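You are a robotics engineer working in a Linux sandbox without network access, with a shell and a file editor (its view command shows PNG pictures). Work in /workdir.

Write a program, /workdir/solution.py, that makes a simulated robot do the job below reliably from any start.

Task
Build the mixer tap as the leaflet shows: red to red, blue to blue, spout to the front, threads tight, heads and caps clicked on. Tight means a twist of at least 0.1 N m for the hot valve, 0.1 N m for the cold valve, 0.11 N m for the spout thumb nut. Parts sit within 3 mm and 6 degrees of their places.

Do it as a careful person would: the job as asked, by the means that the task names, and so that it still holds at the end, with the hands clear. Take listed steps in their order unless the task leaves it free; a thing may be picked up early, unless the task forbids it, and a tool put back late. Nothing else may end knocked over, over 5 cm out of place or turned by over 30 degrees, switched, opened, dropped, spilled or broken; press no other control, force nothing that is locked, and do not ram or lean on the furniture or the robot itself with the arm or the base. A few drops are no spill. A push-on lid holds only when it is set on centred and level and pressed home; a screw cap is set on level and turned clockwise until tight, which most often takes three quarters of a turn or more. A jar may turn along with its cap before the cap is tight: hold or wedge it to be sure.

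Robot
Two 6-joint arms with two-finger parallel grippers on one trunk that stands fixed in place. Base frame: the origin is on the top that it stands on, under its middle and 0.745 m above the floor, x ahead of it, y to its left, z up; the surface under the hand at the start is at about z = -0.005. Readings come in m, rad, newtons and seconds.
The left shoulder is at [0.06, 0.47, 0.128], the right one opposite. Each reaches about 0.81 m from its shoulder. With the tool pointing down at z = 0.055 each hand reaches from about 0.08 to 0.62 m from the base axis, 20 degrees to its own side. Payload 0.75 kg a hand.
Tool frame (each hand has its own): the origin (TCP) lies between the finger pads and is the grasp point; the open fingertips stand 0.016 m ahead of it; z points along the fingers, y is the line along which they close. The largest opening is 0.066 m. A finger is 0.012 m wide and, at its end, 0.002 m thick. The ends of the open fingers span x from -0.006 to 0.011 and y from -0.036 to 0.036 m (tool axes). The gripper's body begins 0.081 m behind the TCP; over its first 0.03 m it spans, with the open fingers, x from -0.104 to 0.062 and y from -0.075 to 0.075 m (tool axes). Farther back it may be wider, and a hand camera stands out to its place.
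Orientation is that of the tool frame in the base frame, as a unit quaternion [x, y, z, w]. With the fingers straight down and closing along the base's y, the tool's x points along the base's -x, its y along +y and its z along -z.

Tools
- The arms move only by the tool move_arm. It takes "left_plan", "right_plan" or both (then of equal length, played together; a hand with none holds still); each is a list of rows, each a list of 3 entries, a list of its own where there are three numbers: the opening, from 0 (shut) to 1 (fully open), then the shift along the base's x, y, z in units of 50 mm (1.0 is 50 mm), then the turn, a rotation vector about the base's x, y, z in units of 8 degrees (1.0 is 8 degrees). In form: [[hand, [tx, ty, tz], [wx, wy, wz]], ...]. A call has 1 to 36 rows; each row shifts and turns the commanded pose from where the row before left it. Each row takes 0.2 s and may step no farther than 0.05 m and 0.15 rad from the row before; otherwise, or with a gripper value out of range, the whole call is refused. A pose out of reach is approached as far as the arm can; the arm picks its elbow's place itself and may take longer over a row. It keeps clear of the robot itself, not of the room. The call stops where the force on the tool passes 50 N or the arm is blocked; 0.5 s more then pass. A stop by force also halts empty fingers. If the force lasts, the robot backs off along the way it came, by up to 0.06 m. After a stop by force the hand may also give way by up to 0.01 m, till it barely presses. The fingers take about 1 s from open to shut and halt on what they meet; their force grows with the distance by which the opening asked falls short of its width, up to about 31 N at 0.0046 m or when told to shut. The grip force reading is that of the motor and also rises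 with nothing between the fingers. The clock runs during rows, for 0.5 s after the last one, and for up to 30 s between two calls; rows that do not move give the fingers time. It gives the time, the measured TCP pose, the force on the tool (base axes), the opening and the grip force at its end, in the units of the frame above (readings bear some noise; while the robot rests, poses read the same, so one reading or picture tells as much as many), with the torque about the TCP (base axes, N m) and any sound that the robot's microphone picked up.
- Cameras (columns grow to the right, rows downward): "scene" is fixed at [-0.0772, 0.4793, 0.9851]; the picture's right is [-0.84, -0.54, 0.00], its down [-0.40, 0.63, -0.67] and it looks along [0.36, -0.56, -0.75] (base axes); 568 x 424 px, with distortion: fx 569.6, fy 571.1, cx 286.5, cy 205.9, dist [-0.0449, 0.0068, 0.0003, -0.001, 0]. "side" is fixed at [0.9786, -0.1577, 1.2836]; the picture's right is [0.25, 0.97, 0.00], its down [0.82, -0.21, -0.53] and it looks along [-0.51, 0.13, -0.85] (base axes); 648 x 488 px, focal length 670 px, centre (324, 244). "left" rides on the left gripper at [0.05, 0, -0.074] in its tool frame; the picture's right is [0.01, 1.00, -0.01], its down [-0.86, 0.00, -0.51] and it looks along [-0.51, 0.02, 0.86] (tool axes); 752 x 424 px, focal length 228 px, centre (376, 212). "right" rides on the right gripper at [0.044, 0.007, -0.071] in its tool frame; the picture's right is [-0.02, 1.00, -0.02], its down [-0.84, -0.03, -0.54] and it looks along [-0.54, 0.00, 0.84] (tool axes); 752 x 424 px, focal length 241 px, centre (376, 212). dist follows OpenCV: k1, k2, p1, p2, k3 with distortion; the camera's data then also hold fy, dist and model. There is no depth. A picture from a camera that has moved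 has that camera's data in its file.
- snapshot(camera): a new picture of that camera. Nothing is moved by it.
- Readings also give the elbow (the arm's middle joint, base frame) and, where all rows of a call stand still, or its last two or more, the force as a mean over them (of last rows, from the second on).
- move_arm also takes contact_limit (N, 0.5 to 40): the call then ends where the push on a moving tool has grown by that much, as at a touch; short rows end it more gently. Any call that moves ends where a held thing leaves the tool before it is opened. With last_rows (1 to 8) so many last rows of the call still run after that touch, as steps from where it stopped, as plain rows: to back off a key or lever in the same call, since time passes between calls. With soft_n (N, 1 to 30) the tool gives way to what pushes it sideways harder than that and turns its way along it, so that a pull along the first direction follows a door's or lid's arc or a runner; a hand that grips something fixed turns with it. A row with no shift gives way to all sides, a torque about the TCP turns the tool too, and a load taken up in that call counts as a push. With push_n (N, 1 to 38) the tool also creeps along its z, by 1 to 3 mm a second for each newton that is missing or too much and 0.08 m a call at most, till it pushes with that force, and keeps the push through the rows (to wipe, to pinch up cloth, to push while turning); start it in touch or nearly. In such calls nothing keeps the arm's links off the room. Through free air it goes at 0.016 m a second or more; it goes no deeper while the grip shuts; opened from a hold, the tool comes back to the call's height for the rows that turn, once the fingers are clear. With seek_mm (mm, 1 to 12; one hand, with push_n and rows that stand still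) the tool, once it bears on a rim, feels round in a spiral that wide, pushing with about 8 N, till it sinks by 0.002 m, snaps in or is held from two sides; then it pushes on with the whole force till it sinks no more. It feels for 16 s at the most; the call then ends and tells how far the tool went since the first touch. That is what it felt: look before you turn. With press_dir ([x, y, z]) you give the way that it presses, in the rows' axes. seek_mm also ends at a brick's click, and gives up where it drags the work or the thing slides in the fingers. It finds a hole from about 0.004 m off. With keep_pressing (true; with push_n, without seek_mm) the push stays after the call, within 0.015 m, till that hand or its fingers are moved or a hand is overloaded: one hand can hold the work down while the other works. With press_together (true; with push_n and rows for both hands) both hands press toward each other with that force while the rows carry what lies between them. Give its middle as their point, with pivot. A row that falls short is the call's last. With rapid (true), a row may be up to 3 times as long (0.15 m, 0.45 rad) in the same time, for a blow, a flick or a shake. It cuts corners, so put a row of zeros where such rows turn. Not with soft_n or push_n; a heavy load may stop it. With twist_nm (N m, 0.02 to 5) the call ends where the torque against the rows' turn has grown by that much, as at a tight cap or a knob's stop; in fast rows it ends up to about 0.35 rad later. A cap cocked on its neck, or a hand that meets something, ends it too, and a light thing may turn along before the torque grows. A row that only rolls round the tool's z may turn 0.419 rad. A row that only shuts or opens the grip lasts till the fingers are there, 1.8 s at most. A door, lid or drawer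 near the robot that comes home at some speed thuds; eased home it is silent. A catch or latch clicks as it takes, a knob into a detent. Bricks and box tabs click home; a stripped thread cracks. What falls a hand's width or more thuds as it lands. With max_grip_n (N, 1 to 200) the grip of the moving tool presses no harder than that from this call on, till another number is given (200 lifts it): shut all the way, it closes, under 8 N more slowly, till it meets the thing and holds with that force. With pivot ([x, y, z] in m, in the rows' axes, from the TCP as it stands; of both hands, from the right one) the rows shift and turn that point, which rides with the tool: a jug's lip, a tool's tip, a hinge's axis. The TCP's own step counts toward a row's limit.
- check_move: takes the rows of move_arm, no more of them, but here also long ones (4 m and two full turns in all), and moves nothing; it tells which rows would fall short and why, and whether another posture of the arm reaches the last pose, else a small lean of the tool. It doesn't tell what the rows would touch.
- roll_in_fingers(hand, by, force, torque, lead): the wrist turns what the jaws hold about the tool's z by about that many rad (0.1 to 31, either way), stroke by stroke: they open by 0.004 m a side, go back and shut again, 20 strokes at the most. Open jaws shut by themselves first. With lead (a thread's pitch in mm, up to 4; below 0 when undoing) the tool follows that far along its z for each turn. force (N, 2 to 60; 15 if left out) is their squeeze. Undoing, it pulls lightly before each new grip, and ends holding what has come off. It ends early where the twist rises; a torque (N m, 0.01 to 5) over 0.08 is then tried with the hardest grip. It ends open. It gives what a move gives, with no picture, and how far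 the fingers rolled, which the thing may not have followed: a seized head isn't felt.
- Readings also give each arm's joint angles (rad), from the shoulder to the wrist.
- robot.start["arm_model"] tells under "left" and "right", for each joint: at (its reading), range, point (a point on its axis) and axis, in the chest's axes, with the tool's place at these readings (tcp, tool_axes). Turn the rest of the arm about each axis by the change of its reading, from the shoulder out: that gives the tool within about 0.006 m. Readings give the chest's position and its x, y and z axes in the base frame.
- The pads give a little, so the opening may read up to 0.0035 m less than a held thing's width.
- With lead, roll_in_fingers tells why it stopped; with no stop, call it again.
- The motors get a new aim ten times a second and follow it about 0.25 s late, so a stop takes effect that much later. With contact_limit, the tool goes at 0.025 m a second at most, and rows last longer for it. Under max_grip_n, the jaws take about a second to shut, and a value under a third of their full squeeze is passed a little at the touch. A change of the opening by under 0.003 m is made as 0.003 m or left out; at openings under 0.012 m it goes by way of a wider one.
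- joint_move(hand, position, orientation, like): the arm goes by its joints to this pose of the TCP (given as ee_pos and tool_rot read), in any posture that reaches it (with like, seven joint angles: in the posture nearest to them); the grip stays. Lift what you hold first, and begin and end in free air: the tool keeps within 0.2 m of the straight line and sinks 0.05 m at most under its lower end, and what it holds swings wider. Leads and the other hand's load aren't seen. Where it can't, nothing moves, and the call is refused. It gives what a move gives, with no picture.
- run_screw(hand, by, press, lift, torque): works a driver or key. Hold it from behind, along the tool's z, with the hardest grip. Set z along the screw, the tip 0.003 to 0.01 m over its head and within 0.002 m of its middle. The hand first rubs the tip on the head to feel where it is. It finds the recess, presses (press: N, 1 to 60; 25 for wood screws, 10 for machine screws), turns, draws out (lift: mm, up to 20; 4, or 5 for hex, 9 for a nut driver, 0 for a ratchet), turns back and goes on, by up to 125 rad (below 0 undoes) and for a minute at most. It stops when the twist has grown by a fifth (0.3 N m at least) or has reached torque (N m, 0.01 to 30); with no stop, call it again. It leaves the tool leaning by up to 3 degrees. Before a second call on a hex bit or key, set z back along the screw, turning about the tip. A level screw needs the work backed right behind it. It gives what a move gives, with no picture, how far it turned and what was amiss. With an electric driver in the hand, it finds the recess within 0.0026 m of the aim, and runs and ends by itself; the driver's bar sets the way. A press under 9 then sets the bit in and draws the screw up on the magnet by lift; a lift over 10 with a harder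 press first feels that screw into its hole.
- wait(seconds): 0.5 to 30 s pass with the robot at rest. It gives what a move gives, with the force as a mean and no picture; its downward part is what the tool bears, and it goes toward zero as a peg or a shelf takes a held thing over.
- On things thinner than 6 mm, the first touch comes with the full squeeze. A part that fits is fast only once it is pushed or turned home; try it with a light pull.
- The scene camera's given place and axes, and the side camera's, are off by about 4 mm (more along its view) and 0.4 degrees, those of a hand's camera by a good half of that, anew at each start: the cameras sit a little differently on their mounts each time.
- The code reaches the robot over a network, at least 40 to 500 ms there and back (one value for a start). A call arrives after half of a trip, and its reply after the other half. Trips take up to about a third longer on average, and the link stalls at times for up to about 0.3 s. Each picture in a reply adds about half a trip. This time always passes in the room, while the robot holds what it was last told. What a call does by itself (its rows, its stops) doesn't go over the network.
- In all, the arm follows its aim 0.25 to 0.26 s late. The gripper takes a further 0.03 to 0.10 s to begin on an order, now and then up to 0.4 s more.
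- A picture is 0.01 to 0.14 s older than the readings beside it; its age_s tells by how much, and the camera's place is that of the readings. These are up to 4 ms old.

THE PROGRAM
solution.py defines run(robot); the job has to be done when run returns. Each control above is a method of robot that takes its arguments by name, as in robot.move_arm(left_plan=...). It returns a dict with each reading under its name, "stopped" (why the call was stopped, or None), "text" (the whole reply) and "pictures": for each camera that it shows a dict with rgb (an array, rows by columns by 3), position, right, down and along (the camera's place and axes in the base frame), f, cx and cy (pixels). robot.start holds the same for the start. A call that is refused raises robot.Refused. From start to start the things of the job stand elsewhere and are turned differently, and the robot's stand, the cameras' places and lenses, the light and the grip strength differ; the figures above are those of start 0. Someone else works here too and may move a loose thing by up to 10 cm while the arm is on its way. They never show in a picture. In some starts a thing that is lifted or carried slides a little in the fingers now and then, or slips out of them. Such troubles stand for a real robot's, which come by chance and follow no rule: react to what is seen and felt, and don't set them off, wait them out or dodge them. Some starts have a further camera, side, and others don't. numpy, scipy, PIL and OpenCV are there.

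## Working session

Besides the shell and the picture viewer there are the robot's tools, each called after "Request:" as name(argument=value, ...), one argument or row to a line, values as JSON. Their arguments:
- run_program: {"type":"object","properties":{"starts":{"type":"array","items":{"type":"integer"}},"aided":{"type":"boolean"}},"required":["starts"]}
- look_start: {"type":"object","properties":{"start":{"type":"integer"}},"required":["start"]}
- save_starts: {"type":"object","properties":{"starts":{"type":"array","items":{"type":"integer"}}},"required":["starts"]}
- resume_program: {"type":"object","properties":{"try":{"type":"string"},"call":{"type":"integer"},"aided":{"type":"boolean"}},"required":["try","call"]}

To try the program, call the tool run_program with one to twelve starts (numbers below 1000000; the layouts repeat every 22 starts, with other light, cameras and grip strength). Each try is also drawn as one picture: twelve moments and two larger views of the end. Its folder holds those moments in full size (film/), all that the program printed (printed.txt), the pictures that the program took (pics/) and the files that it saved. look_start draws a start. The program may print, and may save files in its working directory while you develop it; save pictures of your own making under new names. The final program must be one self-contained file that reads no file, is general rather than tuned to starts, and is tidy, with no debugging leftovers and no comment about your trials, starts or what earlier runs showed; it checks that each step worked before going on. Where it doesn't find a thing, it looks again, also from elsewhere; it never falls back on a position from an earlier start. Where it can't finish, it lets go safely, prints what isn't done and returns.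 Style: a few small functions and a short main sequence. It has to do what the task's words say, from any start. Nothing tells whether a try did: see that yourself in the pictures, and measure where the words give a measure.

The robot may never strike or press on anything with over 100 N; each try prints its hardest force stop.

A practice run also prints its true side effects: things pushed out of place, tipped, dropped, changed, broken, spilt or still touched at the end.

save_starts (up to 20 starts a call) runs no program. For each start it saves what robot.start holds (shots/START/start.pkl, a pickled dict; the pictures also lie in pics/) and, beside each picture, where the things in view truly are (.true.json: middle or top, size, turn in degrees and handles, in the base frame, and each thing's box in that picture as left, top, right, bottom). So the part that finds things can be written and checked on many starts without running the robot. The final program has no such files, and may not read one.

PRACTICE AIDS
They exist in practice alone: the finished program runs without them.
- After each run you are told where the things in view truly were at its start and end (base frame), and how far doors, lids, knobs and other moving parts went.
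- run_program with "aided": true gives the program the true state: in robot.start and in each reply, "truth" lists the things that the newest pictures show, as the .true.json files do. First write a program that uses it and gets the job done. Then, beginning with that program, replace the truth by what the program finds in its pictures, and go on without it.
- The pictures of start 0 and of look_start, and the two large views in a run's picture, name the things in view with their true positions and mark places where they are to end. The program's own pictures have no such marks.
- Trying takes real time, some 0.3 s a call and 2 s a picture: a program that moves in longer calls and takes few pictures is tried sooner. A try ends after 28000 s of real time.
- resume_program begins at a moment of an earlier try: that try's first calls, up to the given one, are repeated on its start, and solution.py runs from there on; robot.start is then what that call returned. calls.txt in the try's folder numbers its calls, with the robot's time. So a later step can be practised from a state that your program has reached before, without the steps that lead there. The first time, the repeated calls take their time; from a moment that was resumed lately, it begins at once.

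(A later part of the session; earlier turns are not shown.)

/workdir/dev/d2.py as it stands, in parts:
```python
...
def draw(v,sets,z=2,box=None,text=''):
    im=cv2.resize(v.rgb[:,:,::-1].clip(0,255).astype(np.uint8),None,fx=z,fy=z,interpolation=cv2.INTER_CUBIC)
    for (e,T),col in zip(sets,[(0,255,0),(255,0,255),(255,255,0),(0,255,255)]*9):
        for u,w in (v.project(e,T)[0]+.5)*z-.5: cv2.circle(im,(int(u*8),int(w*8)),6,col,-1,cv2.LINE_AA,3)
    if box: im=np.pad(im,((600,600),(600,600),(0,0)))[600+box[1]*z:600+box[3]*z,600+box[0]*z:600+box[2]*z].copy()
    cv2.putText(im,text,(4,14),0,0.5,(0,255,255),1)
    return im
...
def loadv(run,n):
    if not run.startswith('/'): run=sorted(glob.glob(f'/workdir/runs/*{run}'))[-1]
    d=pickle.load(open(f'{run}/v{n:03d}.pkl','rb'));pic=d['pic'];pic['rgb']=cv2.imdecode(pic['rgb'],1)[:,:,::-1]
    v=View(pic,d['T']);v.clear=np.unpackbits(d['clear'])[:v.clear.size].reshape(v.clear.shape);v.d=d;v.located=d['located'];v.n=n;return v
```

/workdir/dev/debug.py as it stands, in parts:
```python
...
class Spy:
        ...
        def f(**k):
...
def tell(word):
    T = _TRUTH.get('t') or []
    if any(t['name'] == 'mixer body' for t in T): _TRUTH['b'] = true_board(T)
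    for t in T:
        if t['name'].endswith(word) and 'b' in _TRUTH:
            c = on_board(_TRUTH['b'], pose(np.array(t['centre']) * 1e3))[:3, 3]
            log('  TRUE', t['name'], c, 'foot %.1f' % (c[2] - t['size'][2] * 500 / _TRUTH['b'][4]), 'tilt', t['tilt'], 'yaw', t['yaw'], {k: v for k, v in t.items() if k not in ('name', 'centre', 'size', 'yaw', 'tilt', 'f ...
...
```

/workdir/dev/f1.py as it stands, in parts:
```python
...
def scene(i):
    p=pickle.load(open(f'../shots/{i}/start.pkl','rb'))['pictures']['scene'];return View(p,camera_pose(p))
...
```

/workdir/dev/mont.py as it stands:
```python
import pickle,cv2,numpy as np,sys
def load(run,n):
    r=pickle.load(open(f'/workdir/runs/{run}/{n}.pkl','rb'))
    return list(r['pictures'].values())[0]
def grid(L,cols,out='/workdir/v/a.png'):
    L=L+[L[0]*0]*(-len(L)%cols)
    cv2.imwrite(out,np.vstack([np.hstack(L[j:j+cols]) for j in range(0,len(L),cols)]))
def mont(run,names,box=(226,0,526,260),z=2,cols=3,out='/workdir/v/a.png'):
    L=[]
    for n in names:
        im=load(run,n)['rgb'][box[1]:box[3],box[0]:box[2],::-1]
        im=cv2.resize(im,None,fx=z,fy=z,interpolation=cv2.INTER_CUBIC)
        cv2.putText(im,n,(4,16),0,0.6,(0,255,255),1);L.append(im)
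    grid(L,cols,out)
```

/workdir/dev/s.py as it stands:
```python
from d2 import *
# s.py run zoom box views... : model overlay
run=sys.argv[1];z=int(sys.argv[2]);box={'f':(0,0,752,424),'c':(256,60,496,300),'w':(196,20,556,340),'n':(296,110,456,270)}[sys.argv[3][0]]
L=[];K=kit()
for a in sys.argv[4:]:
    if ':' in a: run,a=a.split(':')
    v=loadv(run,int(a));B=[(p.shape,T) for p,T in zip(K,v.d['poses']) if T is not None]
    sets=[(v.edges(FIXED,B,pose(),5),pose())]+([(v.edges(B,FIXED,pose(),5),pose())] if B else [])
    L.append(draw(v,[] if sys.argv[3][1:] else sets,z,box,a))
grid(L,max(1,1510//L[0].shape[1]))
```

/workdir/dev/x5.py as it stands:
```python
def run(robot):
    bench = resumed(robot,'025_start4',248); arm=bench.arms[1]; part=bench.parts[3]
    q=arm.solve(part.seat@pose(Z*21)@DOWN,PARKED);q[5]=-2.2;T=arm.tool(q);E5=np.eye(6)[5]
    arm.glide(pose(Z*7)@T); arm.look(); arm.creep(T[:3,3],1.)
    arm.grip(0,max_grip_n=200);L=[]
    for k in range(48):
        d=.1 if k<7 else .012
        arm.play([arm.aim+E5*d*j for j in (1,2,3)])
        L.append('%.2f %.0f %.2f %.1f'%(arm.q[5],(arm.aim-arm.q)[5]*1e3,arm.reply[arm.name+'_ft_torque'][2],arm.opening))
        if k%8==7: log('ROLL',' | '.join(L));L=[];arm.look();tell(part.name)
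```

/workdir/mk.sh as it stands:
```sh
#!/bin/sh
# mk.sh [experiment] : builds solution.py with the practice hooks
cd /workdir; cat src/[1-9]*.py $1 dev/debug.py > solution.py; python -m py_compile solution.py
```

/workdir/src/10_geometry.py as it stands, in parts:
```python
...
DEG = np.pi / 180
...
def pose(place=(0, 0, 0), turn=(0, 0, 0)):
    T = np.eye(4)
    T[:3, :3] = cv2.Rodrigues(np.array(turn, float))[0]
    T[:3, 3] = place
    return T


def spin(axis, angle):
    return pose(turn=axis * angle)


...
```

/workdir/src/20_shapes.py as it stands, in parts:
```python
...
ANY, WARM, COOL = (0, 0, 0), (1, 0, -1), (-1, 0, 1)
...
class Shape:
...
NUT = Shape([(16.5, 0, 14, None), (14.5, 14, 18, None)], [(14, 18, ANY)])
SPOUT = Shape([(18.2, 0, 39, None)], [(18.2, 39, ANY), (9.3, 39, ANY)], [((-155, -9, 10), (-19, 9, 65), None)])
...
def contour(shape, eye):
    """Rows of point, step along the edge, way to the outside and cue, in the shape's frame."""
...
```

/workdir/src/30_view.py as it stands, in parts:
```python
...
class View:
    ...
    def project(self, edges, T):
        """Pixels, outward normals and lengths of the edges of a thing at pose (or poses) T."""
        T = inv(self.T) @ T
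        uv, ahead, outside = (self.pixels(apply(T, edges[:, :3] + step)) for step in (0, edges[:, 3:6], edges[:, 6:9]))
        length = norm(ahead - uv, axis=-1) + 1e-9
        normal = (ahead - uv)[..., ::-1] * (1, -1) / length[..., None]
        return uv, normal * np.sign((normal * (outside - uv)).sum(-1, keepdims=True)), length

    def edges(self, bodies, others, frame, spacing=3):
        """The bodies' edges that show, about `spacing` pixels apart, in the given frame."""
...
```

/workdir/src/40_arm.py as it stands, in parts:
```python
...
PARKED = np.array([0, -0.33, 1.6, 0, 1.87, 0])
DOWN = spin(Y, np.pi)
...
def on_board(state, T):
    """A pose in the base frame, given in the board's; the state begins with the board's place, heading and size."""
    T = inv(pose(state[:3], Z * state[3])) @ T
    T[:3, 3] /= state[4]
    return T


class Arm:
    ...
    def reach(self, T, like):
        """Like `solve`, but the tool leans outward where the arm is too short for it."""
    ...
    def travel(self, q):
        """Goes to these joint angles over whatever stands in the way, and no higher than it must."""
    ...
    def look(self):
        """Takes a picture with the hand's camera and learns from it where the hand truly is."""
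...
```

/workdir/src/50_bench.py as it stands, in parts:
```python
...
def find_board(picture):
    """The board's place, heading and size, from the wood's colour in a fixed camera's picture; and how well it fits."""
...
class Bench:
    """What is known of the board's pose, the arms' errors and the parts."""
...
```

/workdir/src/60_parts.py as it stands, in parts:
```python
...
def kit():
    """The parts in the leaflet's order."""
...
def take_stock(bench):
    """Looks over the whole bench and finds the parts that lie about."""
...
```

Request:
resume_program(
  try="025_start4",
  call=248,
  aided=true,
)

```text
start 4: the program ran to its end; ended at 460 s after 62 calls; force stops 0; side effects: mixer cold valve is still touched; picture: runs/027_start4/film.png
truly, at the start (base frame, m): valve seal middle [0.216, 0.036, 0.013], turned -85.0 degrees; valve shroud middle [0.289, 0.111, 0.014], turned 132.0 degrees; valve seal middle [0.229, -0.158, 0.013], turned 80.0 degrees; valve shroud middle [0.316, -0.254, 0.014], turned 98.0 degrees; spout bearing middle [0.289, -0.312, 0.013], turned 84.0 degrees; swivel spout middle [0.417, -0.053, 0.033], turned 4.0 degrees; hot valve middle [0.18, 0.172, 0.015], turned 146.0 degrees; hot tap head middle [0.375, 0.126, 0.019], turned -84.0 degrees; hot index cap middle [0.222, -0.081, 0.011], turned 12.0 degrees; cold valve middle [0.403, -0.375, 0.004], turned -77.0 degrees; cold tap head middle [0.419, -0.202, 0.019], turned 12.0 degrees; cold index cap middle [0.214, -0.029, 0.011], turned -88.0 degrees; spout thumb nut middle [0.291, -0.388, 0.0], turned -151.0 degrees; mixer body middle [0.32, -0.055, 0.076], turned -86.0 degrees
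truly, at the end (base frame, m): valve seal middle [0.33, 0.029, 0.091], turned -16.0 degrees; valve shroud middle [0.304, 0.122, 0.014], turned 135.0 degrees; valve seal middle [0.254, -0.15, 0.036], turned 51.0 degrees; valve shroud middle [0.345, -0.242, 0.014], turned 100.0 degrees; spout bearing middle [0.32, -0.301, 0.013], turned 87.0 degrees; swivel spout middle [0.438, -0.036, 0.033], turned 6.0 degrees; hot valve middle [0.192, 0.18, 0.015], turned 149.0 degrees; hot tap head middle [0.389, 0.141, 0.019], turned -82.0 degrees; hot index cap middle [0.244, -0.072, 0.011], turned 15.0 degrees; cold valve middle [0.354, -0.129, 0.115], turned 131.0 degrees; cold tap head middle [0.446, -0.186, 0.019], turned 14.0 degrees; cold index cap middle [0.234, -0.02, 0.011], turned -86.0 degrees; spout thumb nut middle [0.291, -0.388, 0.0], turned -151.0 degrees; mixer body middle [0.343, -0.042, 0.077], turned -84.0 degrees; mixer tap board middle [0.341, -0.041, 0.014], turned -84.0 degrees; mixer tap leaflet middle [0.588, 0.012, 0.124], turned -87.0 degrees
```

```bash
cd /workdir && R=$(ls -d runs/* | tail -1); echo $R; grep -E "ROLL|TRUE|CRASH|!|REFU|look" $R/log.txt | cut -c13-250 | sed 's/array//; s/  */ /g'
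```

```text
runs/027_start4
 look 1 right q 0.69 [0.1 0.4 0.1 | -0.0 -0.0 -0.1] tool [ -2.8 -92.2 89.2]
 ! move_arm stopped in row 3 (right hand): the held thing left the tool; the commanded pose is now the measured one ['stopped in row 3 (right hand): the held thing left the tool; the commanded pose is now the measured one']
 ! joint_move stopped (right hand): the held thing left the tool; the commanded pose is now the measured one ['stopped (right hand): the held thing left the tool; the commanded pose is now the measured one']
ROLL -1.93 21 0.36 36.2 | -1.63 21 0.28 33.7 | -1.33 21 0.36 29.9 | -1.04 33 -0.04 0.0 | -0.77 62 0.34 0.0 | -0.48 64 0.32 0.0 | -0.18 72 0.29 0.0 | -0.14 70 0.28 0.0
 look 2 right q 0.26 [0.0 4.3 -3.3 | -0.9 -0.0 -0.7] tool [ 6.2 -101.1 83.3]
 TRUE cold valve [ 1.4 -89.7 114.2] foot 84.4 tilt 2 yaw 144.0 {}
ROLL -0.12 78 0.32 0.0 | -0.08 74 0.29 0.0 | -0.04 77 0.34 0.0 | -0.01 74 0.32 0.0 | 0.03 72 0.30 0.0 | 0.07 73 0.31 0.0 | 0.11 72 0.33 0.0 | 0.14 73 0.35 0.0
 look 3 right q 0.15 [-1.3 0.4 2.0 | -0.1 -0.5 0.2] tool [ 1.5 -97.8 83.3]
 TRUE cold valve [ 2.4 -89.8 114.2] foot 84.4 tilt 2 yaw 142.0 {}
ROLL 0.18 71 0.33 0.0 | 0.21 79 0.36 0.0 | 0.24 77 0.36 0.0 | 0.28 78 0.35 0.0 | 0.32 74 0.31 0.0 | 0.35 78 0.31 0.0 | 0.39 74 0.30 0.0 | 0.43 75 0.37 0.0
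 look 4 right q 0.20 [0.9 3.9 0.1 | -0.9 0.0 0.7] tool [ -2.5 -91. 83.1]
 TRUE cold valve [ 0.9 -89.8 114.2] foot 84.4 tilt 2 yaw 127.0 {}
ROLL 0.46 74 0.34 0.0 | 0.50 76 0.33 0.0 | 0.53 80 0.40 0.0 | 0.57 80 0.38 0.0 | 0.60 79 0.37 0.0 | 0.64 76 0.37 0.0 | 0.67 81 0.36 0.0 | 0.71 79 0.30 0.0
 look 5 right q 0.19 [2.9 5.2 -1.6 | -1.0 0.7 0.7] tool [ -5.9 -85.4 82.9]
 TRUE cold valve [ 0.9 -89.8 114.2] foot 84.4 tilt 2 yaw 123.0 {}
ROLL 0.74 83 0.37 0.0 | 0.78 81 0.30 0.0 | 0.82 80 0.36 0.0 | 0.85 78 0.39 0.0 | 0.89 77 0.34 0.0 | 0.93 78 0.40 0.0 | 0.96 78 0.40 0.0 | 1.00 79 0.40 0.0
 look 6 right q 0.16 [5.1 5.2 -3.0 | -0.5 0.8 1.5] tool [ -7.8 -82.8 82.6]
 TRUE cold valve [ 1.9 -89.9 114.2] foot 84.4 tilt 2 yaw 129.0 {}
ROLL 1.04 71 0.40 0.0 | 1.07 74 0.37 0.0 | 1.11 75 0.37 0.0 | 1.14 78 0.48 0.0 | 1.19 70 0.37 0.0 | 1.21 78 0.44 0.0 | 1.25 76 0.42 0.0 | 1.29 77 0.41 0.0
 look 7 right q 0.18 [5.7 5.5 -2.0 | -0.7 1.3 1.0] tool [ -6.2 -80.9 82.5]
 TRUE cold valve [ 1.9 -89.9 114.2] foot 84.4 tilt 2 yaw 131.0 {}
```

```bash
cd /workdir && sed -n 246,252p runs/025_start4/calls.txt | cut -c1-100; sed -i "s/'025_start4',248); arm=bench.arms\[1\];/'025_start4',249); arm=bench.arms[1]; arm.jump(arm.aim);/" dev/x5.py; ./mk.sh dev/x5.py
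```

```text
246 371.4 s move_arm
247 379.0 s move_arm
248 380.4 s move_arm
249 380.7 s snapshot
250 382.2 s move_arm
251 383.5 s move_arm
252 384.9 s move_arm
```

Request:
resume_program(
  try="025_start4",
  call=249,
  aided=true,
)

```text
start 4: the program ran to its end; ended at 457 s after 61 calls; force stops 0; side effects: mixer cold valve is still touched; picture: runs/028_start4/film.png
truly, at the start (base frame, m): valve seal middle [0.216, 0.036, 0.013], turned -85.0 degrees; valve shroud middle [0.289, 0.111, 0.014], turned 132.0 degrees; valve seal middle [0.229, -0.158, 0.013], turned 80.0 degrees; valve shroud middle [0.316, -0.254, 0.014], turned 98.0 degrees; spout bearing middle [0.289, -0.312, 0.013], turned 84.0 degrees; swivel spout middle [0.417, -0.053, 0.033], turned 4.0 degrees; hot valve middle [0.18, 0.172, 0.015], turned 146.0 degrees; hot tap head middle [0.375, 0.126, 0.019], turned -84.0 degrees; hot index cap middle [0.222, -0.081, 0.011], turned 12.0 degrees; cold valve middle [0.403, -0.375, 0.004], turned -77.0 degrees; cold tap head middle [0.419, -0.202, 0.019], turned 12.0 degrees; cold index cap middle [0.214, -0.029, 0.011], turned -88.0 degrees; spout thumb nut middle [0.291, -0.388, 0.0], turned -151.0 degrees; mixer body middle [0.32, -0.055, 0.076], turned -86.0 degrees
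truly, at the end (base frame, m): valve seal middle [0.31, 0.017, 0.09], turned -18.0 degrees; valve shroud middle [0.289, 0.111, 0.014], turned 132.0 degrees; valve seal middle [0.229, -0.159, 0.036], turned 48.0 degrees; valve shroud middle [0.316, -0.254, 0.014], turned 98.0 degrees; spout bearing middle [0.288, -0.313, 0.013], turned 84.0 degrees; swivel spout middle [0.417, -0.053, 0.033], turned 4.0 degrees; hot valve middle [0.18, 0.172, 0.015], turned 147.0 degrees; hot tap head middle [0.375, 0.126, 0.019], turned -84.0 degrees; hot index cap middle [0.222, -0.081, 0.011], turned 12.0 degrees; cold valve middle [0.325, -0.142, 0.113], turned -77.0 degrees; cold tap head middle [0.419, -0.203, 0.019], turned 12.0 degrees; cold index cap middle [0.214, -0.029, 0.011], turned -88.0 degrees; spout thumb nut middle [0.291, -0.388, 0.0], turned -151.0 degrees; mixer body middle [0.319, -0.054, 0.076], turned -86.0 degrees; mixer tap board middle [0.319, -0.055, 0.014], turned -86.0 degrees; mixer tap leaflet middle [0.588, 0.012, 0.124], turned -87.0 degrees
```

```bash
cd /workdir && R=$(ls -d runs/* | tail -1); echo $R; grep -E "ROLL|TRUE|CRASH|!|REFU|look" $R/log.txt | cut -c13-250 | sed 's/array//; s/  */ /g'
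```

```text
runs/028_start4
 look 1 right q 0.66 [-0.0 0.2 0.0 | -0.1 -0.1 -0.0] tool [ 0.6 -91.9 110.5]
ROLL -1.90 9 0.11 24.6 | -1.60 9 0.12 24.6 | -1.30 11 0.13 24.6 | -1.00 9 0.13 24.6 | -0.70 10 0.14 24.6 | -0.41 12 0.12 24.6 | -0.10 6 0.11 24.6 | -0.07 9 0.11 24.6
 look 2 right q 0.72 [0.1 0.4 0.3 | 0.0 0.0 -0.0] tool [ -0.3 -90.5 104.7]
 TRUE cold valve [ -0.1 -89.4 114.2] foot 84.4 tilt 0 yaw -7.0 {}
ROLL -0.03 12 0.13 24.6 | 0.01 8 0.12 24.6 | 0.04 6 0.17 24.6 | 0.08 8 0.12 24.6 | 0.11 10 0.13 24.6 | 0.15 11 0.14 24.6 | 0.19 7 0.11 24.6 | 0.22 9 0.11 24.6
 look 3 right q 0.77 [0.1 0.4 -0.1 | 0.1 -0.0 -0.0] tool [ -0.4 -90.3 104.3]
 TRUE cold valve [ -0.1 -89.4 114.2] foot 84.4 tilt 0 yaw -24.0 {}
ROLL 0.26 9 0.12 24.6 | 0.29 12 0.10 24.6 | 0.33 6 0.13 24.6 | 0.37 10 0.14 24.6 | 0.40 13 0.13 24.6 | 0.44 12 0.13 24.6 | 0.47 14 0.13 24.6 | 0.51 8 0.13 24.6
 look 4 right q 0.74 [0.4 0.2 0.1 | 0.0 -0.0 -0.1] tool [ -0.4 -90.3 104.1]
 TRUE cold valve [ -0.2 -90.4 114.2] foot 84.4 tilt 0 yaw -40.0 {}
ROLL 0.55 7 0.10 24.6 | 0.58 8 0.10 24.6 | 0.62 11 0.17 24.6 | 0.65 10 0.12 24.6 | 0.69 6 0.15 24.6 | 0.72 12 0.15 24.6 | 0.76 14 0.16 24.6 | 0.80 9 0.19 24.6
 look 5 right q 0.66 [0.0 0.3 -0.7 | 0.0 0.0 -0.0] tool [ -0.5 -90. 103.8]
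 TRUE cold valve [ -0.2 -90.4 113.1] foot 83.4 tilt 0 yaw -57.0 {}
ROLL 0.83 10 0.14 24.6 | 0.87 10 0.21 24.6 | 0.90 11 0.17 24.6 | 0.94 12 0.20 24.6 | 0.97 15 0.22 24.6 | 1.01 9 0.21 24.6 | 1.05 10 0.22 24.6 | 1.08 13 0.24 24.6
 look 6 right q 0.66 [-0.0 -0.1 -0.3 | -0.0 0.1 -0.1] tool [ -0.7 -89.7 103.6]
 TRUE cold valve [ -1.2 -90.4 113.1] foot 83.4 tilt 0 yaw -73.0 {}
ROLL 1.12 9 0.22 24.6 | 1.15 15 0.30 24.6 | 1.18 20 0.60 24.6 | 1.21 26 0.77 24.7 | 1.25 27 0.85 25.0 | 1.29 25 0.71 25.3 | 1.32 28 0.69 25.4 | 1.36 23 0.68 25.8
 look 7 right q 0.53 [-0.1 -0.0 -0.0 | -0.0 0.0 -0.1] tool [ -2.8 -89. 103.7]
 TRUE cold valve [ -0.2 -90.4 113.1] foot 83.4 tilt 0 yaw -77.0 {}
```

```bash
cd /workdir && sed -n '/^ 3[89][0-9]/p' runs/025_start3/log.txt | head -14 | cut -c1-170 | sed 's/  */ /g'; grep -E "inspect" runs/025_start4/log.txt | tail -12 | cut -c1-170 | sed 's/  */ /g';  grep -E "^ (30[0-9]|31[0-9]|33[0-9]|34[0-9]|37[0-9]|38[0-9]).*look" runs/025_start4/log.txt | awk '{print $1,$4}' | tr '\n' ';'
```

```text
 382 570s look 57 right q 0.69 [-0.5 0.6 -0.8 | 0.1 0.0 -0.3] tool [-106.1 -43.8 58.7]
 382 570s sight [-103.6 -53.7 1.0 lean 0.4 to 114] -> [-118.5 -44.8 1.3 lean 0.6 to 119] q 0.33
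 384 572s look 58 right q 0.70 [-0.2 -0.0 0.1 | -0.1 0.0 -0.1] tool [-119.4 -42.6 29.5]
 384 572s sight [-118.5 -44.8 1.3 lean 0.6 to 119] -> [-118.4 -43.5 1.4 lean 0.6 to 117] q 0.32
 389 579s creep 0.7 0.6 8.2 | 0.4 0.8 6.0 | 0.2 -1.0 2.5 | -0.8 -1.8 -1.3 | -0.6 -0.5 -1.3
 390 580s grip 13.0 {'max_grip_n': 200} -> 29.1 30.1 tool [-119.4 -42.4 5.4] scale 0.956
 392 583s look 59 right q 0.68 [-0.1 -0.2 0.1 | -0.0 0.0 -0.0] tool [-119.1 -42.6 46.5]
 392 583s inspect [-0.6 -0.1 -4.1 lean 9.7 to 177] -> [-0.6 -0.1 -4.1 lean 9.7 to 177] q 0.20 open 29.1 at [-118.7 -43.9 42.5 lean 1.0 to 106]
 392 583s TROUBLE it left the fingers
 392 583s TRUE hot index cap [-98.2 15.9 7.4] foot 0.0 tilt 0 yaw -165.0 {}
 392 583s TRUE cold index cap [-282.1 -42.2 -4.1] foot -11.4 tilt 180 yaw 114.0 {}
 393 585s grip 66.0 {} -> 65.9 0.2 tool [-119.1 -42.2 47.2] scale 0.956
 393 585s PLAN bearing [-50.0 -262.0 8.0 lean 0.0 to 0] cost 0.9 right hand [-2.5 0.0 1.5 lean 0.0 to 180] q [ 0.6 -0.1 2.4 0. 0.9 0.1] 1.4s
 397 592s look 60 right q 0.64 [-0.8 1.0 2.0 | -0.1 -0.0 -0.4] tool [ -48.2 -260.1 65.6]
 309 482s inspect [3.9 -0.0 -2.6 lean 30.6 to 180] -> [4.4 -0.2 -4.0 lean 30.2 to 180] q 0.78 open 40.7 at [-19.8 174.5 41.5 lean 0.3 to 54]
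 314 491s inspect [4.4 -0.2 -4.0 lean 30.2 to 180] -> [3.5 -0.1 -3.6 lean 29.1 to 179] q 0.70 open 40.7 at [2.6 -84.3 174.4 lean 1.1 to -139]
 318 495s inspect [3.5 -0.1 -3.6 lean 29.1 to 179] -> [3.4 -0.0 -3.6 lean 28.8 to 179] q 0.73 open 40.7 at [-0.7 -90.8 148.6 lean 0.4 to 110]
 344 531s inspect [-0.8 -0.1 -5.5 lean 9.9 to 178] -> [-1.1 0.0 -4.6 lean 8.6 to 177] q 0.69 open 45.0 at [92.6 -161.2 41.1 lean 2.2 to 54]
 348 536s inspect [-1.1 0.0 -4.6 lean 8.6 to 177] -> [-1.5 -0.1 -4.4 lean 8.1 to 176] q 0.69 open 45.0 at [0.1 -87.5 181.0 lean 0.0 to 67]
 355 545s inspect [-1.5 -0.1 -4.4 lean 8.1 to 176] -> [-1.6 -0.0 -4.4 lean 7.9 to 176] q 0.69 open 45.0 at [0.1 -90.9 152.1 lean 1.0 to -142]
 384 586s inspect [5.4 0.1 -3.4 lean 40.4 to -179] -> [5.6 0.1 -3.5 lean 41.4 to -179] q 0.89 open 19.9 at [-106.8 36.5 39.9 lean 0.7 to -6]
 391 600s inspect [5.6 0.1 -3.5 lean 41.4 to -179] -> [5.5 0.0 -3.8 lean 41.3 to -179] q 0.77 open 19.8 at [4.2 -94.0 192.4 lean 54.9 to 122]
 396 608s inspect [5.5 0.0 -3.8 lean 41.3 to -179] -> [5.4 0.1 -3.7 lean 41.4 to -179] q 0.75 open 19.8 at [-0.1 -89.9 160.1 lean 52.3 to 122]
 440 667s inspect [-2.2 -0.0 2.6 lean 0.5 to 139] -> [-1.5 0.3 2.0 lean 1.8 to 171] q 0.64 open 36.1 at [-49.6 -261.9 53.4 lean 1.6 to -149]
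 444 674s inspect [-1.5 0.3 2.0 lean 1.8 to 171] -> [-1.4 0.2 1.9 lean 1.6 to 176] q 0.74 open 36.1 at [3.1 2.2 177.3 lean 0.7 to 62]
 446 676s inspect [-1.4 0.2 1.9 lean 1.6 to 176] -> [-1.4 0.2 1.9 lean 1.5 to 176] q 0.71 open 36.1 at [0.1 0.6 152.8 lean 0.7 to 36]
300 39;302 40;309 41;314 42;318 43;330 45;334 46;336 47;344 48;348 49;372 53;374 54;384 55;
```

```bash
cd /workdir/dev; python s.py 025_start4 3 n 40 41 43 47 48 49 54 55 38
```

```text
(no output)
```

View /workdir/v/a.png

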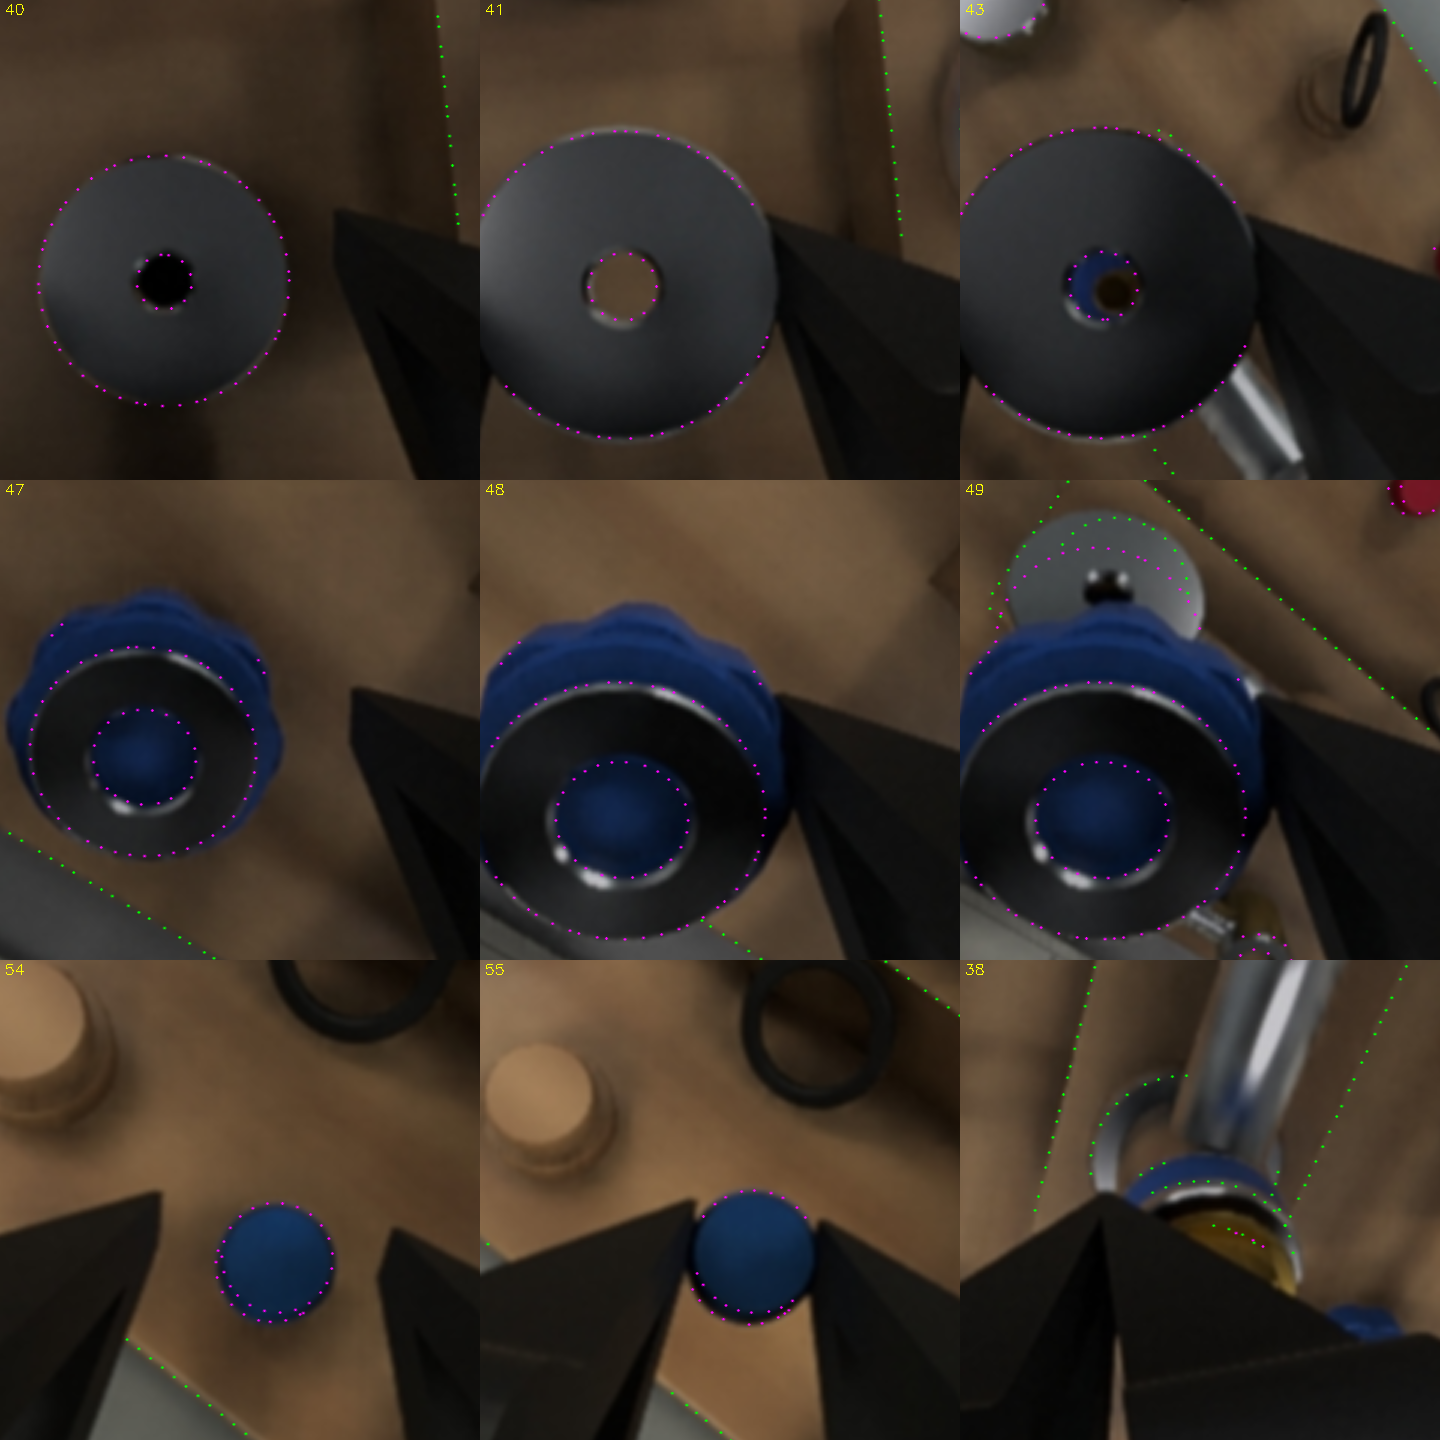

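```bash
cd /workdir; cat dev/d2.py; cat > dev/x6.py <<'E'
def run(robot):
    bench = Bench(robot, kit())
    bench.state[:5] = find_board(robot.start['pictures']['scene'])[1]
    take_stock(bench)
    arm=bench.arms[1];arm.look();tell('nut')
    nut=[on_board(_TRUTH['b'], pose(np.array(t['centre'])*1e3))[:3,3] for t in robot.start['truth'] if 'nut' in t['name']][0]
    for p,turn,tilt in ((nut+Z*25,0,0),(nut+Z*25,90,-25),(nut+Z*25,-60,25),((90,-30,110),0,-10),((100,-30,110),180,10),((100,-50,100),90,0),((100,-40,100),-90,10),((100,30,90),-90,30)):
        arm.travel(arm.reach(pose(p,Z*turn*DEG)@DOWN@spin(Y,tilt*DEG),PARKED));arm.look();tell('spout')
E
./mk.sh dev/x6.py; python - <<'E'
import json,glob
for s in (5,13):
    d=json.load(open(glob.glob(f'/workdir/shots/{s}/pics/*scene.true.json')[0]))
    d=d if isinstance(d,list) else d.get('things',d)
    for t in d:
        if any(w in t['name'] for w in('spout','cap','head','body')): print(s,t['name'],t['centre'],t['size'],t['yaw'],t.get('tilt'))
E
```

```text
import sys,pickle,glob,json,time
for f in sorted(glob.glob('/workdir/src/[1-9]*.py')): exec(compile(open(f).read(),f,'exec'))
from mont import grid
np.set_printoptions(precision=2,suppress=True,linewidth=200)
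def draw(v,sets,z=2,box=None,text=''):
    im=cv2.resize(v.rgb[:,:,::-1].clip(0,255).astype(np.uint8),None,fx=z,fy=z,interpolation=cv2.INTER_CUBIC)
    for (e,T),col in zip(sets,[(0,255,0),(255,0,255),(255,255,0),(0,255,255)]*9):
        for u,w in (v.project(e,T)[0]+.5)*z-.5: cv2.circle(im,(int(u*8),int(w*8)),6,col,-1,cv2.LINE_AA,3)
    if box: im=np.pad(im,((600,600),(600,600),(0,0)))[600+box[1]*z:600+box[3]*z,600+box[0]*z:600+box[2]*z].copy()
    cv2.putText(im,text,(4,14),0,0.5,(0,255,255),1)
    return im
def true_board(truth):
    b=[t for t in truth if t['name']=='mixer body'][0];s=b['size'][0]/.2338
    return np.array([b['centre'][0]*1e3,b['centre'][1]*1e3,b['centre'][2]*1e3-75.2*s,(b['yaw']+90)*DEG,s])
def loadv(run,n):
    if not run.startswith('/'): run=sorted(glob.glob(f'/workdir/runs/*{run}'))[-1]
    d=pickle.load(open(f'{run}/v{n:03d}.pkl','rb'));pic=d['pic'];pic['rgb']=cv2.imdecode(pic['rgb'],1)[:,:,::-1]
    v=View(pic,d['T']);v.clear=np.unpackbits(d['clear'])[:v.clear.size].reshape(v.clear.shape);v.d=d;v.located=d['located'];v.n=n;return v
5 spout bearing [0.299, -0.303, 0.021] [0.037, 0.037, 0.005] -107.0 0
5 swivel spout [0.439, -0.05, 0.041] [0.035, 0.17, 0.063] 1.0 2
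5 hot tap head [0.418, 0.15, 0.027] [0.046, 0.046, 0.031] 61.0 0
5 hot index cap [0.266, -0.013, 0.018] [0.021, 0.021, 0.015] -164.0 0
5 cold tap head [0.425, -0.206, 0.027] [0.046, 0.046, 0.031] -119.0 0
5 cold index cap [0.246, -0.08, 0.018] [0.021, 0.021, 0.015] -11.0 0
5 spout thumb nut [0.377, -0.291, 0.02] [0.033, 0.033, 0.017] 49.0 0
5 mixer body [0.342, -0.047, 0.084] [0.227, 0.052, 0.137] -89.0 0
13 spout bearing [0.263, -0.253, 0.017] [0.036, 0.036, 0.005] 87.0 0
13 swivel spout [0.381, 0.0, 0.036] [0.034, 0.164, 0.061] 6.0 2
13 hot tap head [0.305, -0.167, 0.023] [0.045, 0.045, 0.03] -178.0 0
13 hot index cap [0.189, 0.004, 0.015] [0.021, 0.021, 0.014] 38.0 0
13 cold tap head [0.375, -0.145, 0.023] [0.045, 0.045, 0.03] 75.0 0
13 cold index cap [0.215, -0.025, 0.015] [0.021, 0.021, 0.014] -20.0 0
13 spout thumb nut [0.446, -0.231, 0.009] [0.032, 0.032, 0.017] -35.0 39
13 mixer body [0.287, -0.004, 0.078] [0.219, 0.051, 0.133] -85.0 0
```

Request:
run_program(
  starts=[5],
  aided=true,
)

```text
start 5: the program ran to its end; ended at 96 s after 71 calls; force stops 0; side effects: none; picture: runs/029_start5/film.png
truly, at the start (base frame, m): valve seal middle [0.244, 0.048, 0.021], turned -101.0 degrees; valve shroud middle [0.365, 0.117, 0.022], turned -178.0 degrees; valve seal middle [0.248, -0.145, 0.021], turned -97.0 degrees; valve shroud middle [0.303, -0.197, 0.022], turned -98.0 degrees; spout bearing middle [0.299, -0.303, 0.021], turned -107.0 degrees; swivel spout middle [0.439, -0.05, 0.041], turned 1.0 degrees; hot valve middle [0.292, 0.113, 0.023], turned 12.0 degrees; hot tap head middle [0.418, 0.15, 0.027], turned 61.0 degrees; hot index cap middle [0.266, -0.013, 0.018], turned -164.0 degrees; cold valve middle [0.464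, -0.392, 0.012], turned -127.0 degrees; cold tap head middle [0.425, -0.206, 0.027], turned -119.0 degrees; cold index cap middle [0.246, -0.08, 0.018], turned -11.0 degrees; spout thumb nut middle [0.377, -0.291, 0.02], turned 49.0 degrees; mixer body middle [0.342, -0.047, 0.084], turned -89.0 degrees
truly, at the end (base frame, m): valve seal middle [0.244, 0.048, 0.021], turned -101.0 degrees; valve shroud middle [0.365, 0.117, 0.022], turned -178.0 degrees; valve seal middle [0.248, -0.145, 0.021], turned -97.0 degrees; valve shroud middle [0.303, -0.197, 0.022], turned -98.0 degrees; spout bearing middle [0.299, -0.303, 0.021], turned -107.0 degrees; swivel spout middle [0.439, -0.05, 0.041], turned 1.0 degrees; hot valve middle [0.292, 0.113, 0.023], turned 12.0 degrees; hot tap head middle [0.418, 0.15, 0.027], turned 61.0 degrees; hot index cap middle [0.266, -0.013, 0.018], turned -164.0 degrees; cold valve middle [0.464, -0.392, 0.012], turned -127.0 degrees; cold tap head middle [0.425, -0.206, 0.027], turned -119.0 degrees; cold index cap middle [0.246, -0.08, 0.018], turned -11.0 degrees; spout thumb nut middle [0.377, -0.291, 0.02], turned 49.0 degrees; mixer body middle [0.342, -0.047, 0.084], turned -89.0 degrees; mixer tap board middle [0.342, -0.047, 0.022], turned -89.0 degrees; mixer tap leaflet middle [0.599, -0.007, 0.132], turned -89.0 degrees
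```

```bash
cd /workdir/dev; grep TRUE ../runs/029_start5/log.txt | tail -1; python - <<'E'
from d2 import *
L=[]
for n in (10,11,12):
    v=loadv('029_start5',n);T=v.d['poses'][12]
    L.append(draw(v,[(v.edges([(NUT,T)],[],pose(),7),pose())],3,(296,110,456,250),str(n)))
A=np.hstack(L);L=[]
for n in (13,14,15,16):
    v=loadv('029_start5',n);T=v.d['poses'][11]
    L.append(draw(v,[(v.edges([(SPOUT,T)],[],pose(),7),pose())],2,(196,40,556,340),str(n)))
cv2.imwrite('../v/a.png',np.vstack([A,np.hstack(L[:2]),np.hstack(L[2:])]))
E
```

```text
  71    96s   TRUE swivel spout [99.8 -4.8 30.9] foot -1.5 tilt 2 yaw 1.0 {}
```

View /workdir/v/a.png

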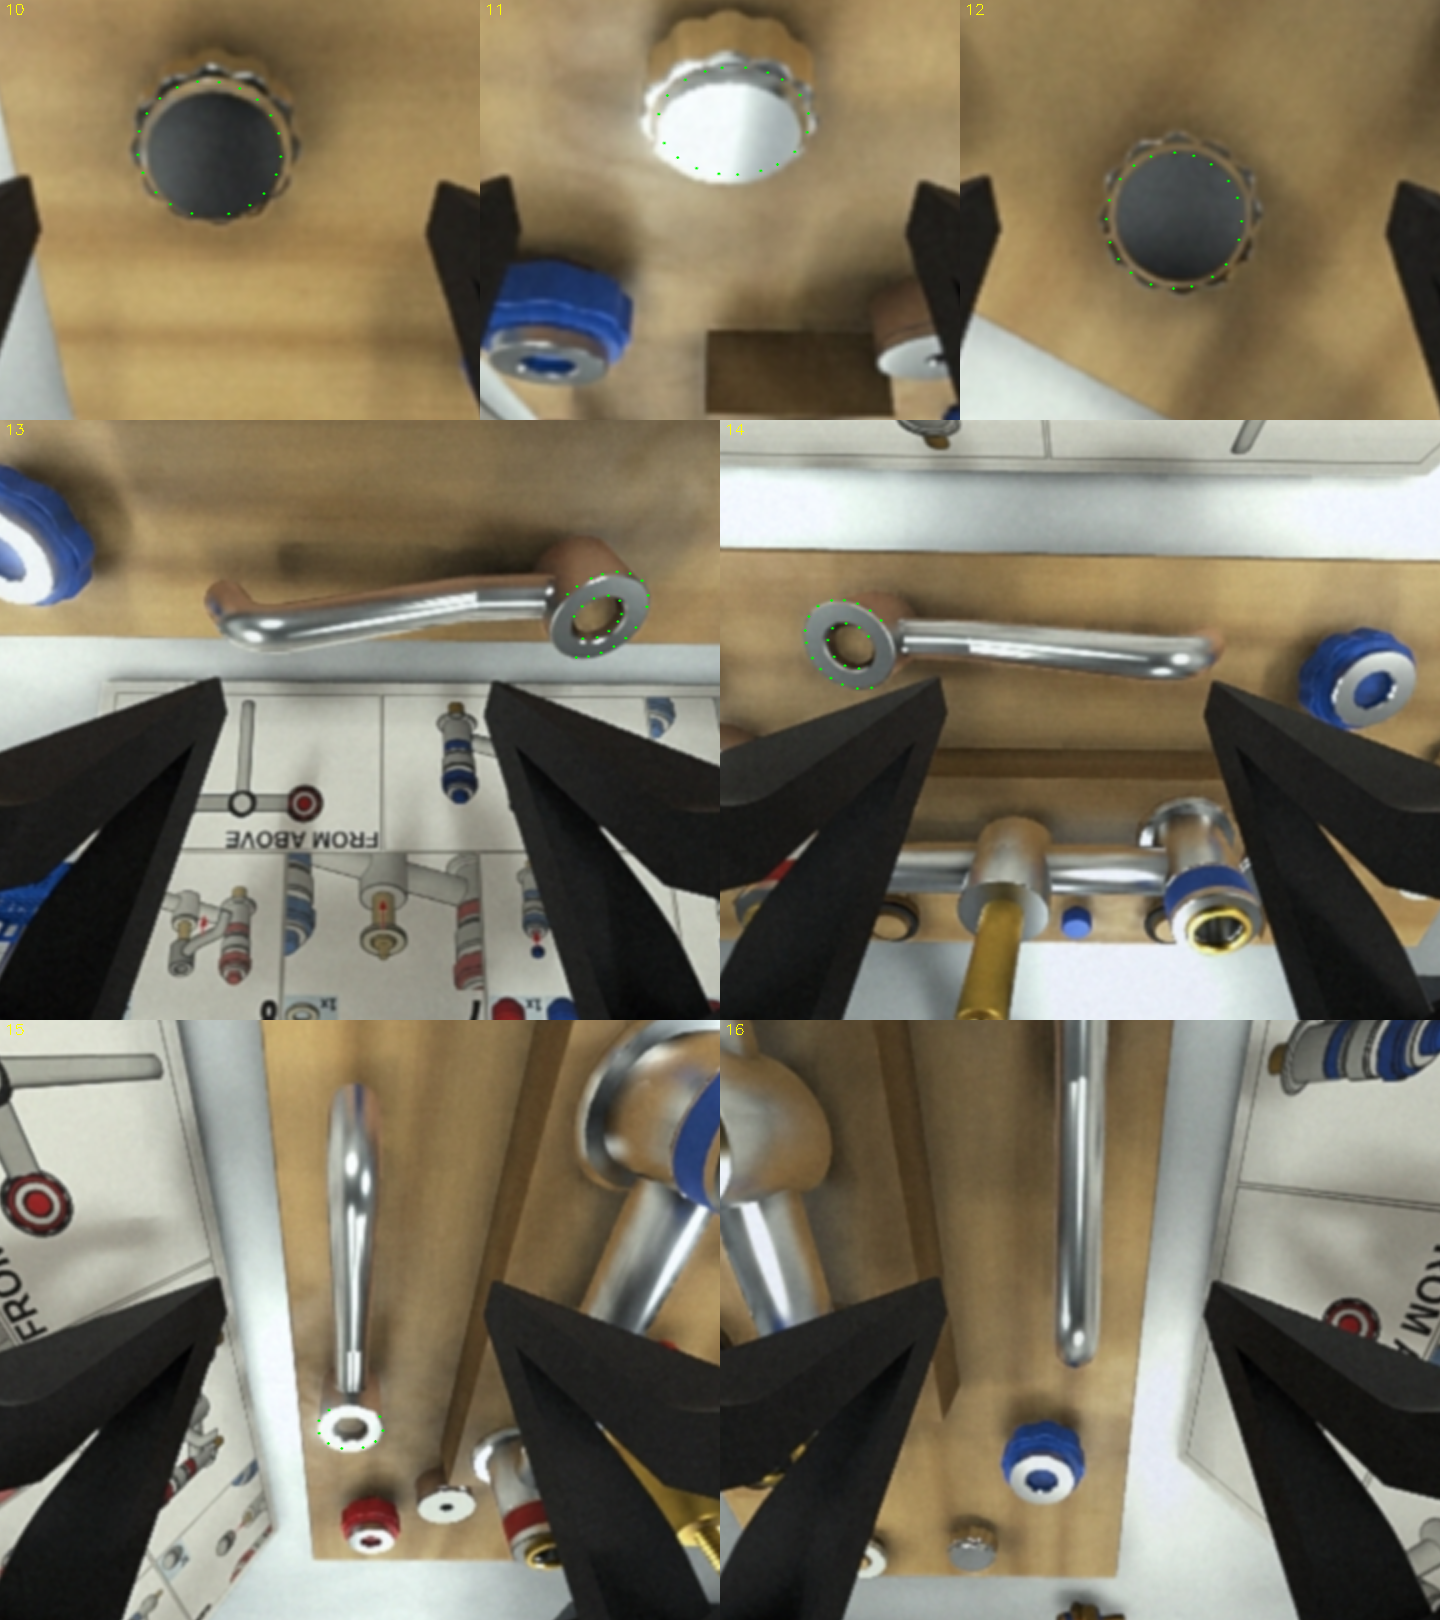

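```bash
cd /workdir/dev; python - <<'E'
from d2 import *
from scipy.optimize import minimize
def bp(v,u,w,axis,val):
    r=v.T[:3,:3]@np.r_[(np.array([u,w])-v.centre)/v.focal,1];e=v.T[:3,3];return e+r*(val-e[axis])/r[axis]
for n,ox,P in ((13,0,[(552,603),(476,603),(476,586),(476,619),(300,623),(255,627),(232,618),(222,597)]),(14,720,[(902,638),(970,642),(1150,655),(1190,657),(1212,645)])):
    v=loadv('029_start5',n);print(n,v.T[:3,3],[tuple((bp(v,196+(x-ox)/2,40+(y-420)/2,0,100)[1:]*(-1,1)+(64,0)).round()) for x,y in P])
V=[loadv('029_start5',n) for n in (10,11,12)];T=V[0].d['poses'][12]
def sc(x):
    S=Shape(rims=[(x[3],x[2],ANY)]);P=pose((x[0],x[1],0));t=0
    for v in V:
        e=contour(S,np.zeros(3));uv,n,_=v.project(e,P);f=lambda d:cv2.remap(v.rgb,(uv+d*n)[None].astype(np.float32),None,cv2.INTER_CUBIC)[0]
        t+=np.tanh(norm(f(.5)-f(-.5),axis=1)/60).mean()
    return -t
r=minimize(sc,[*T[:2,3],18,12.8],method='Powell');print(r.x,r.fun,T[:3,3])
c=r.x[:2]
for z in np.arange(0,19,1.5): print(z,' '.join('%2.0f'%(-30*sc([*c,z,R])) for R in np.arange(11,18.1,.5)))
E
grep "TRUE.*nut" ../runs/029_start5/log.txt
```

```text
13 [ 18.84 -31.56 190.2 ] [(np.float64(14.0), np.float64(28.0)), (np.float64(46.0), np.float64(28.0)), (np.float64(43.0), np.float64(13.0)), (np.float64(48.0), np.float64(42.0)), (np.float64(117.0), np.float64(46.0)), (np.float64(134.0), np.float64(50.0)), (np.float64(144.0), np.float64(43.0)), (np.float64(151.0), np.float64(26.0))]
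14 [140.24 -30.41 210.68] [(np.float64(15.0), np.float64(23.0)), (np.float64(47.0), np.float64(28.0)), (np.float64(124.0), np.float64(46.0)), (np.float64(139.0), np.float64(49.0)), (np.float64(155.0), np.float64(27.0))]
[  29.52 -251.96   18.15   14.73] -1.2438872 [  30.18 -254.39   -0.52]
0.0 11 11 12 14 15 15 14 13 14 14 13 14 14 15 15
1.5 12 12 12 13 12 14 15 15 15 14 14 15 15 16 16
3.0 13 13 13 13 12 13 13 14 16 16 15 16 17 16 16
4.5 13 14 14 15 14 13 13 13 15 16 16 18 18 17 15
6.0 13 14 16 15 15 14 14 14 16 16 16 17 17 16 16
7.5 16 16 17 17 16 16 16 15 16 17 18 17 16 14 16
9.0 14 17 17 19 19 17 18 18 18 18 19 18 15 15 15
10.5 13 15 18 19 20 21 21 20 21 21 21 18 15 16 15
12.0 11 13 15 19 20 21 23 23 24 25 22 17 17 17 15
13.5 12 12 15 17 18 21 24 25 25 27 25 21 21 19 19
15.0 15 15 16 18 19 21 23 23 29 30 25 25 24 25 23
16.5 12 16 19 19 21 24 25 29 32 28 29 29 22 20 18
18.0  8 13 19 21 24 30 31 36 35 27 25 18 18 18 13
  34    36s   TRUE spout thumb nut [  31.7 -251.9    9.3] foot 0.5 tilt 0 yaw 49.0 {}
```

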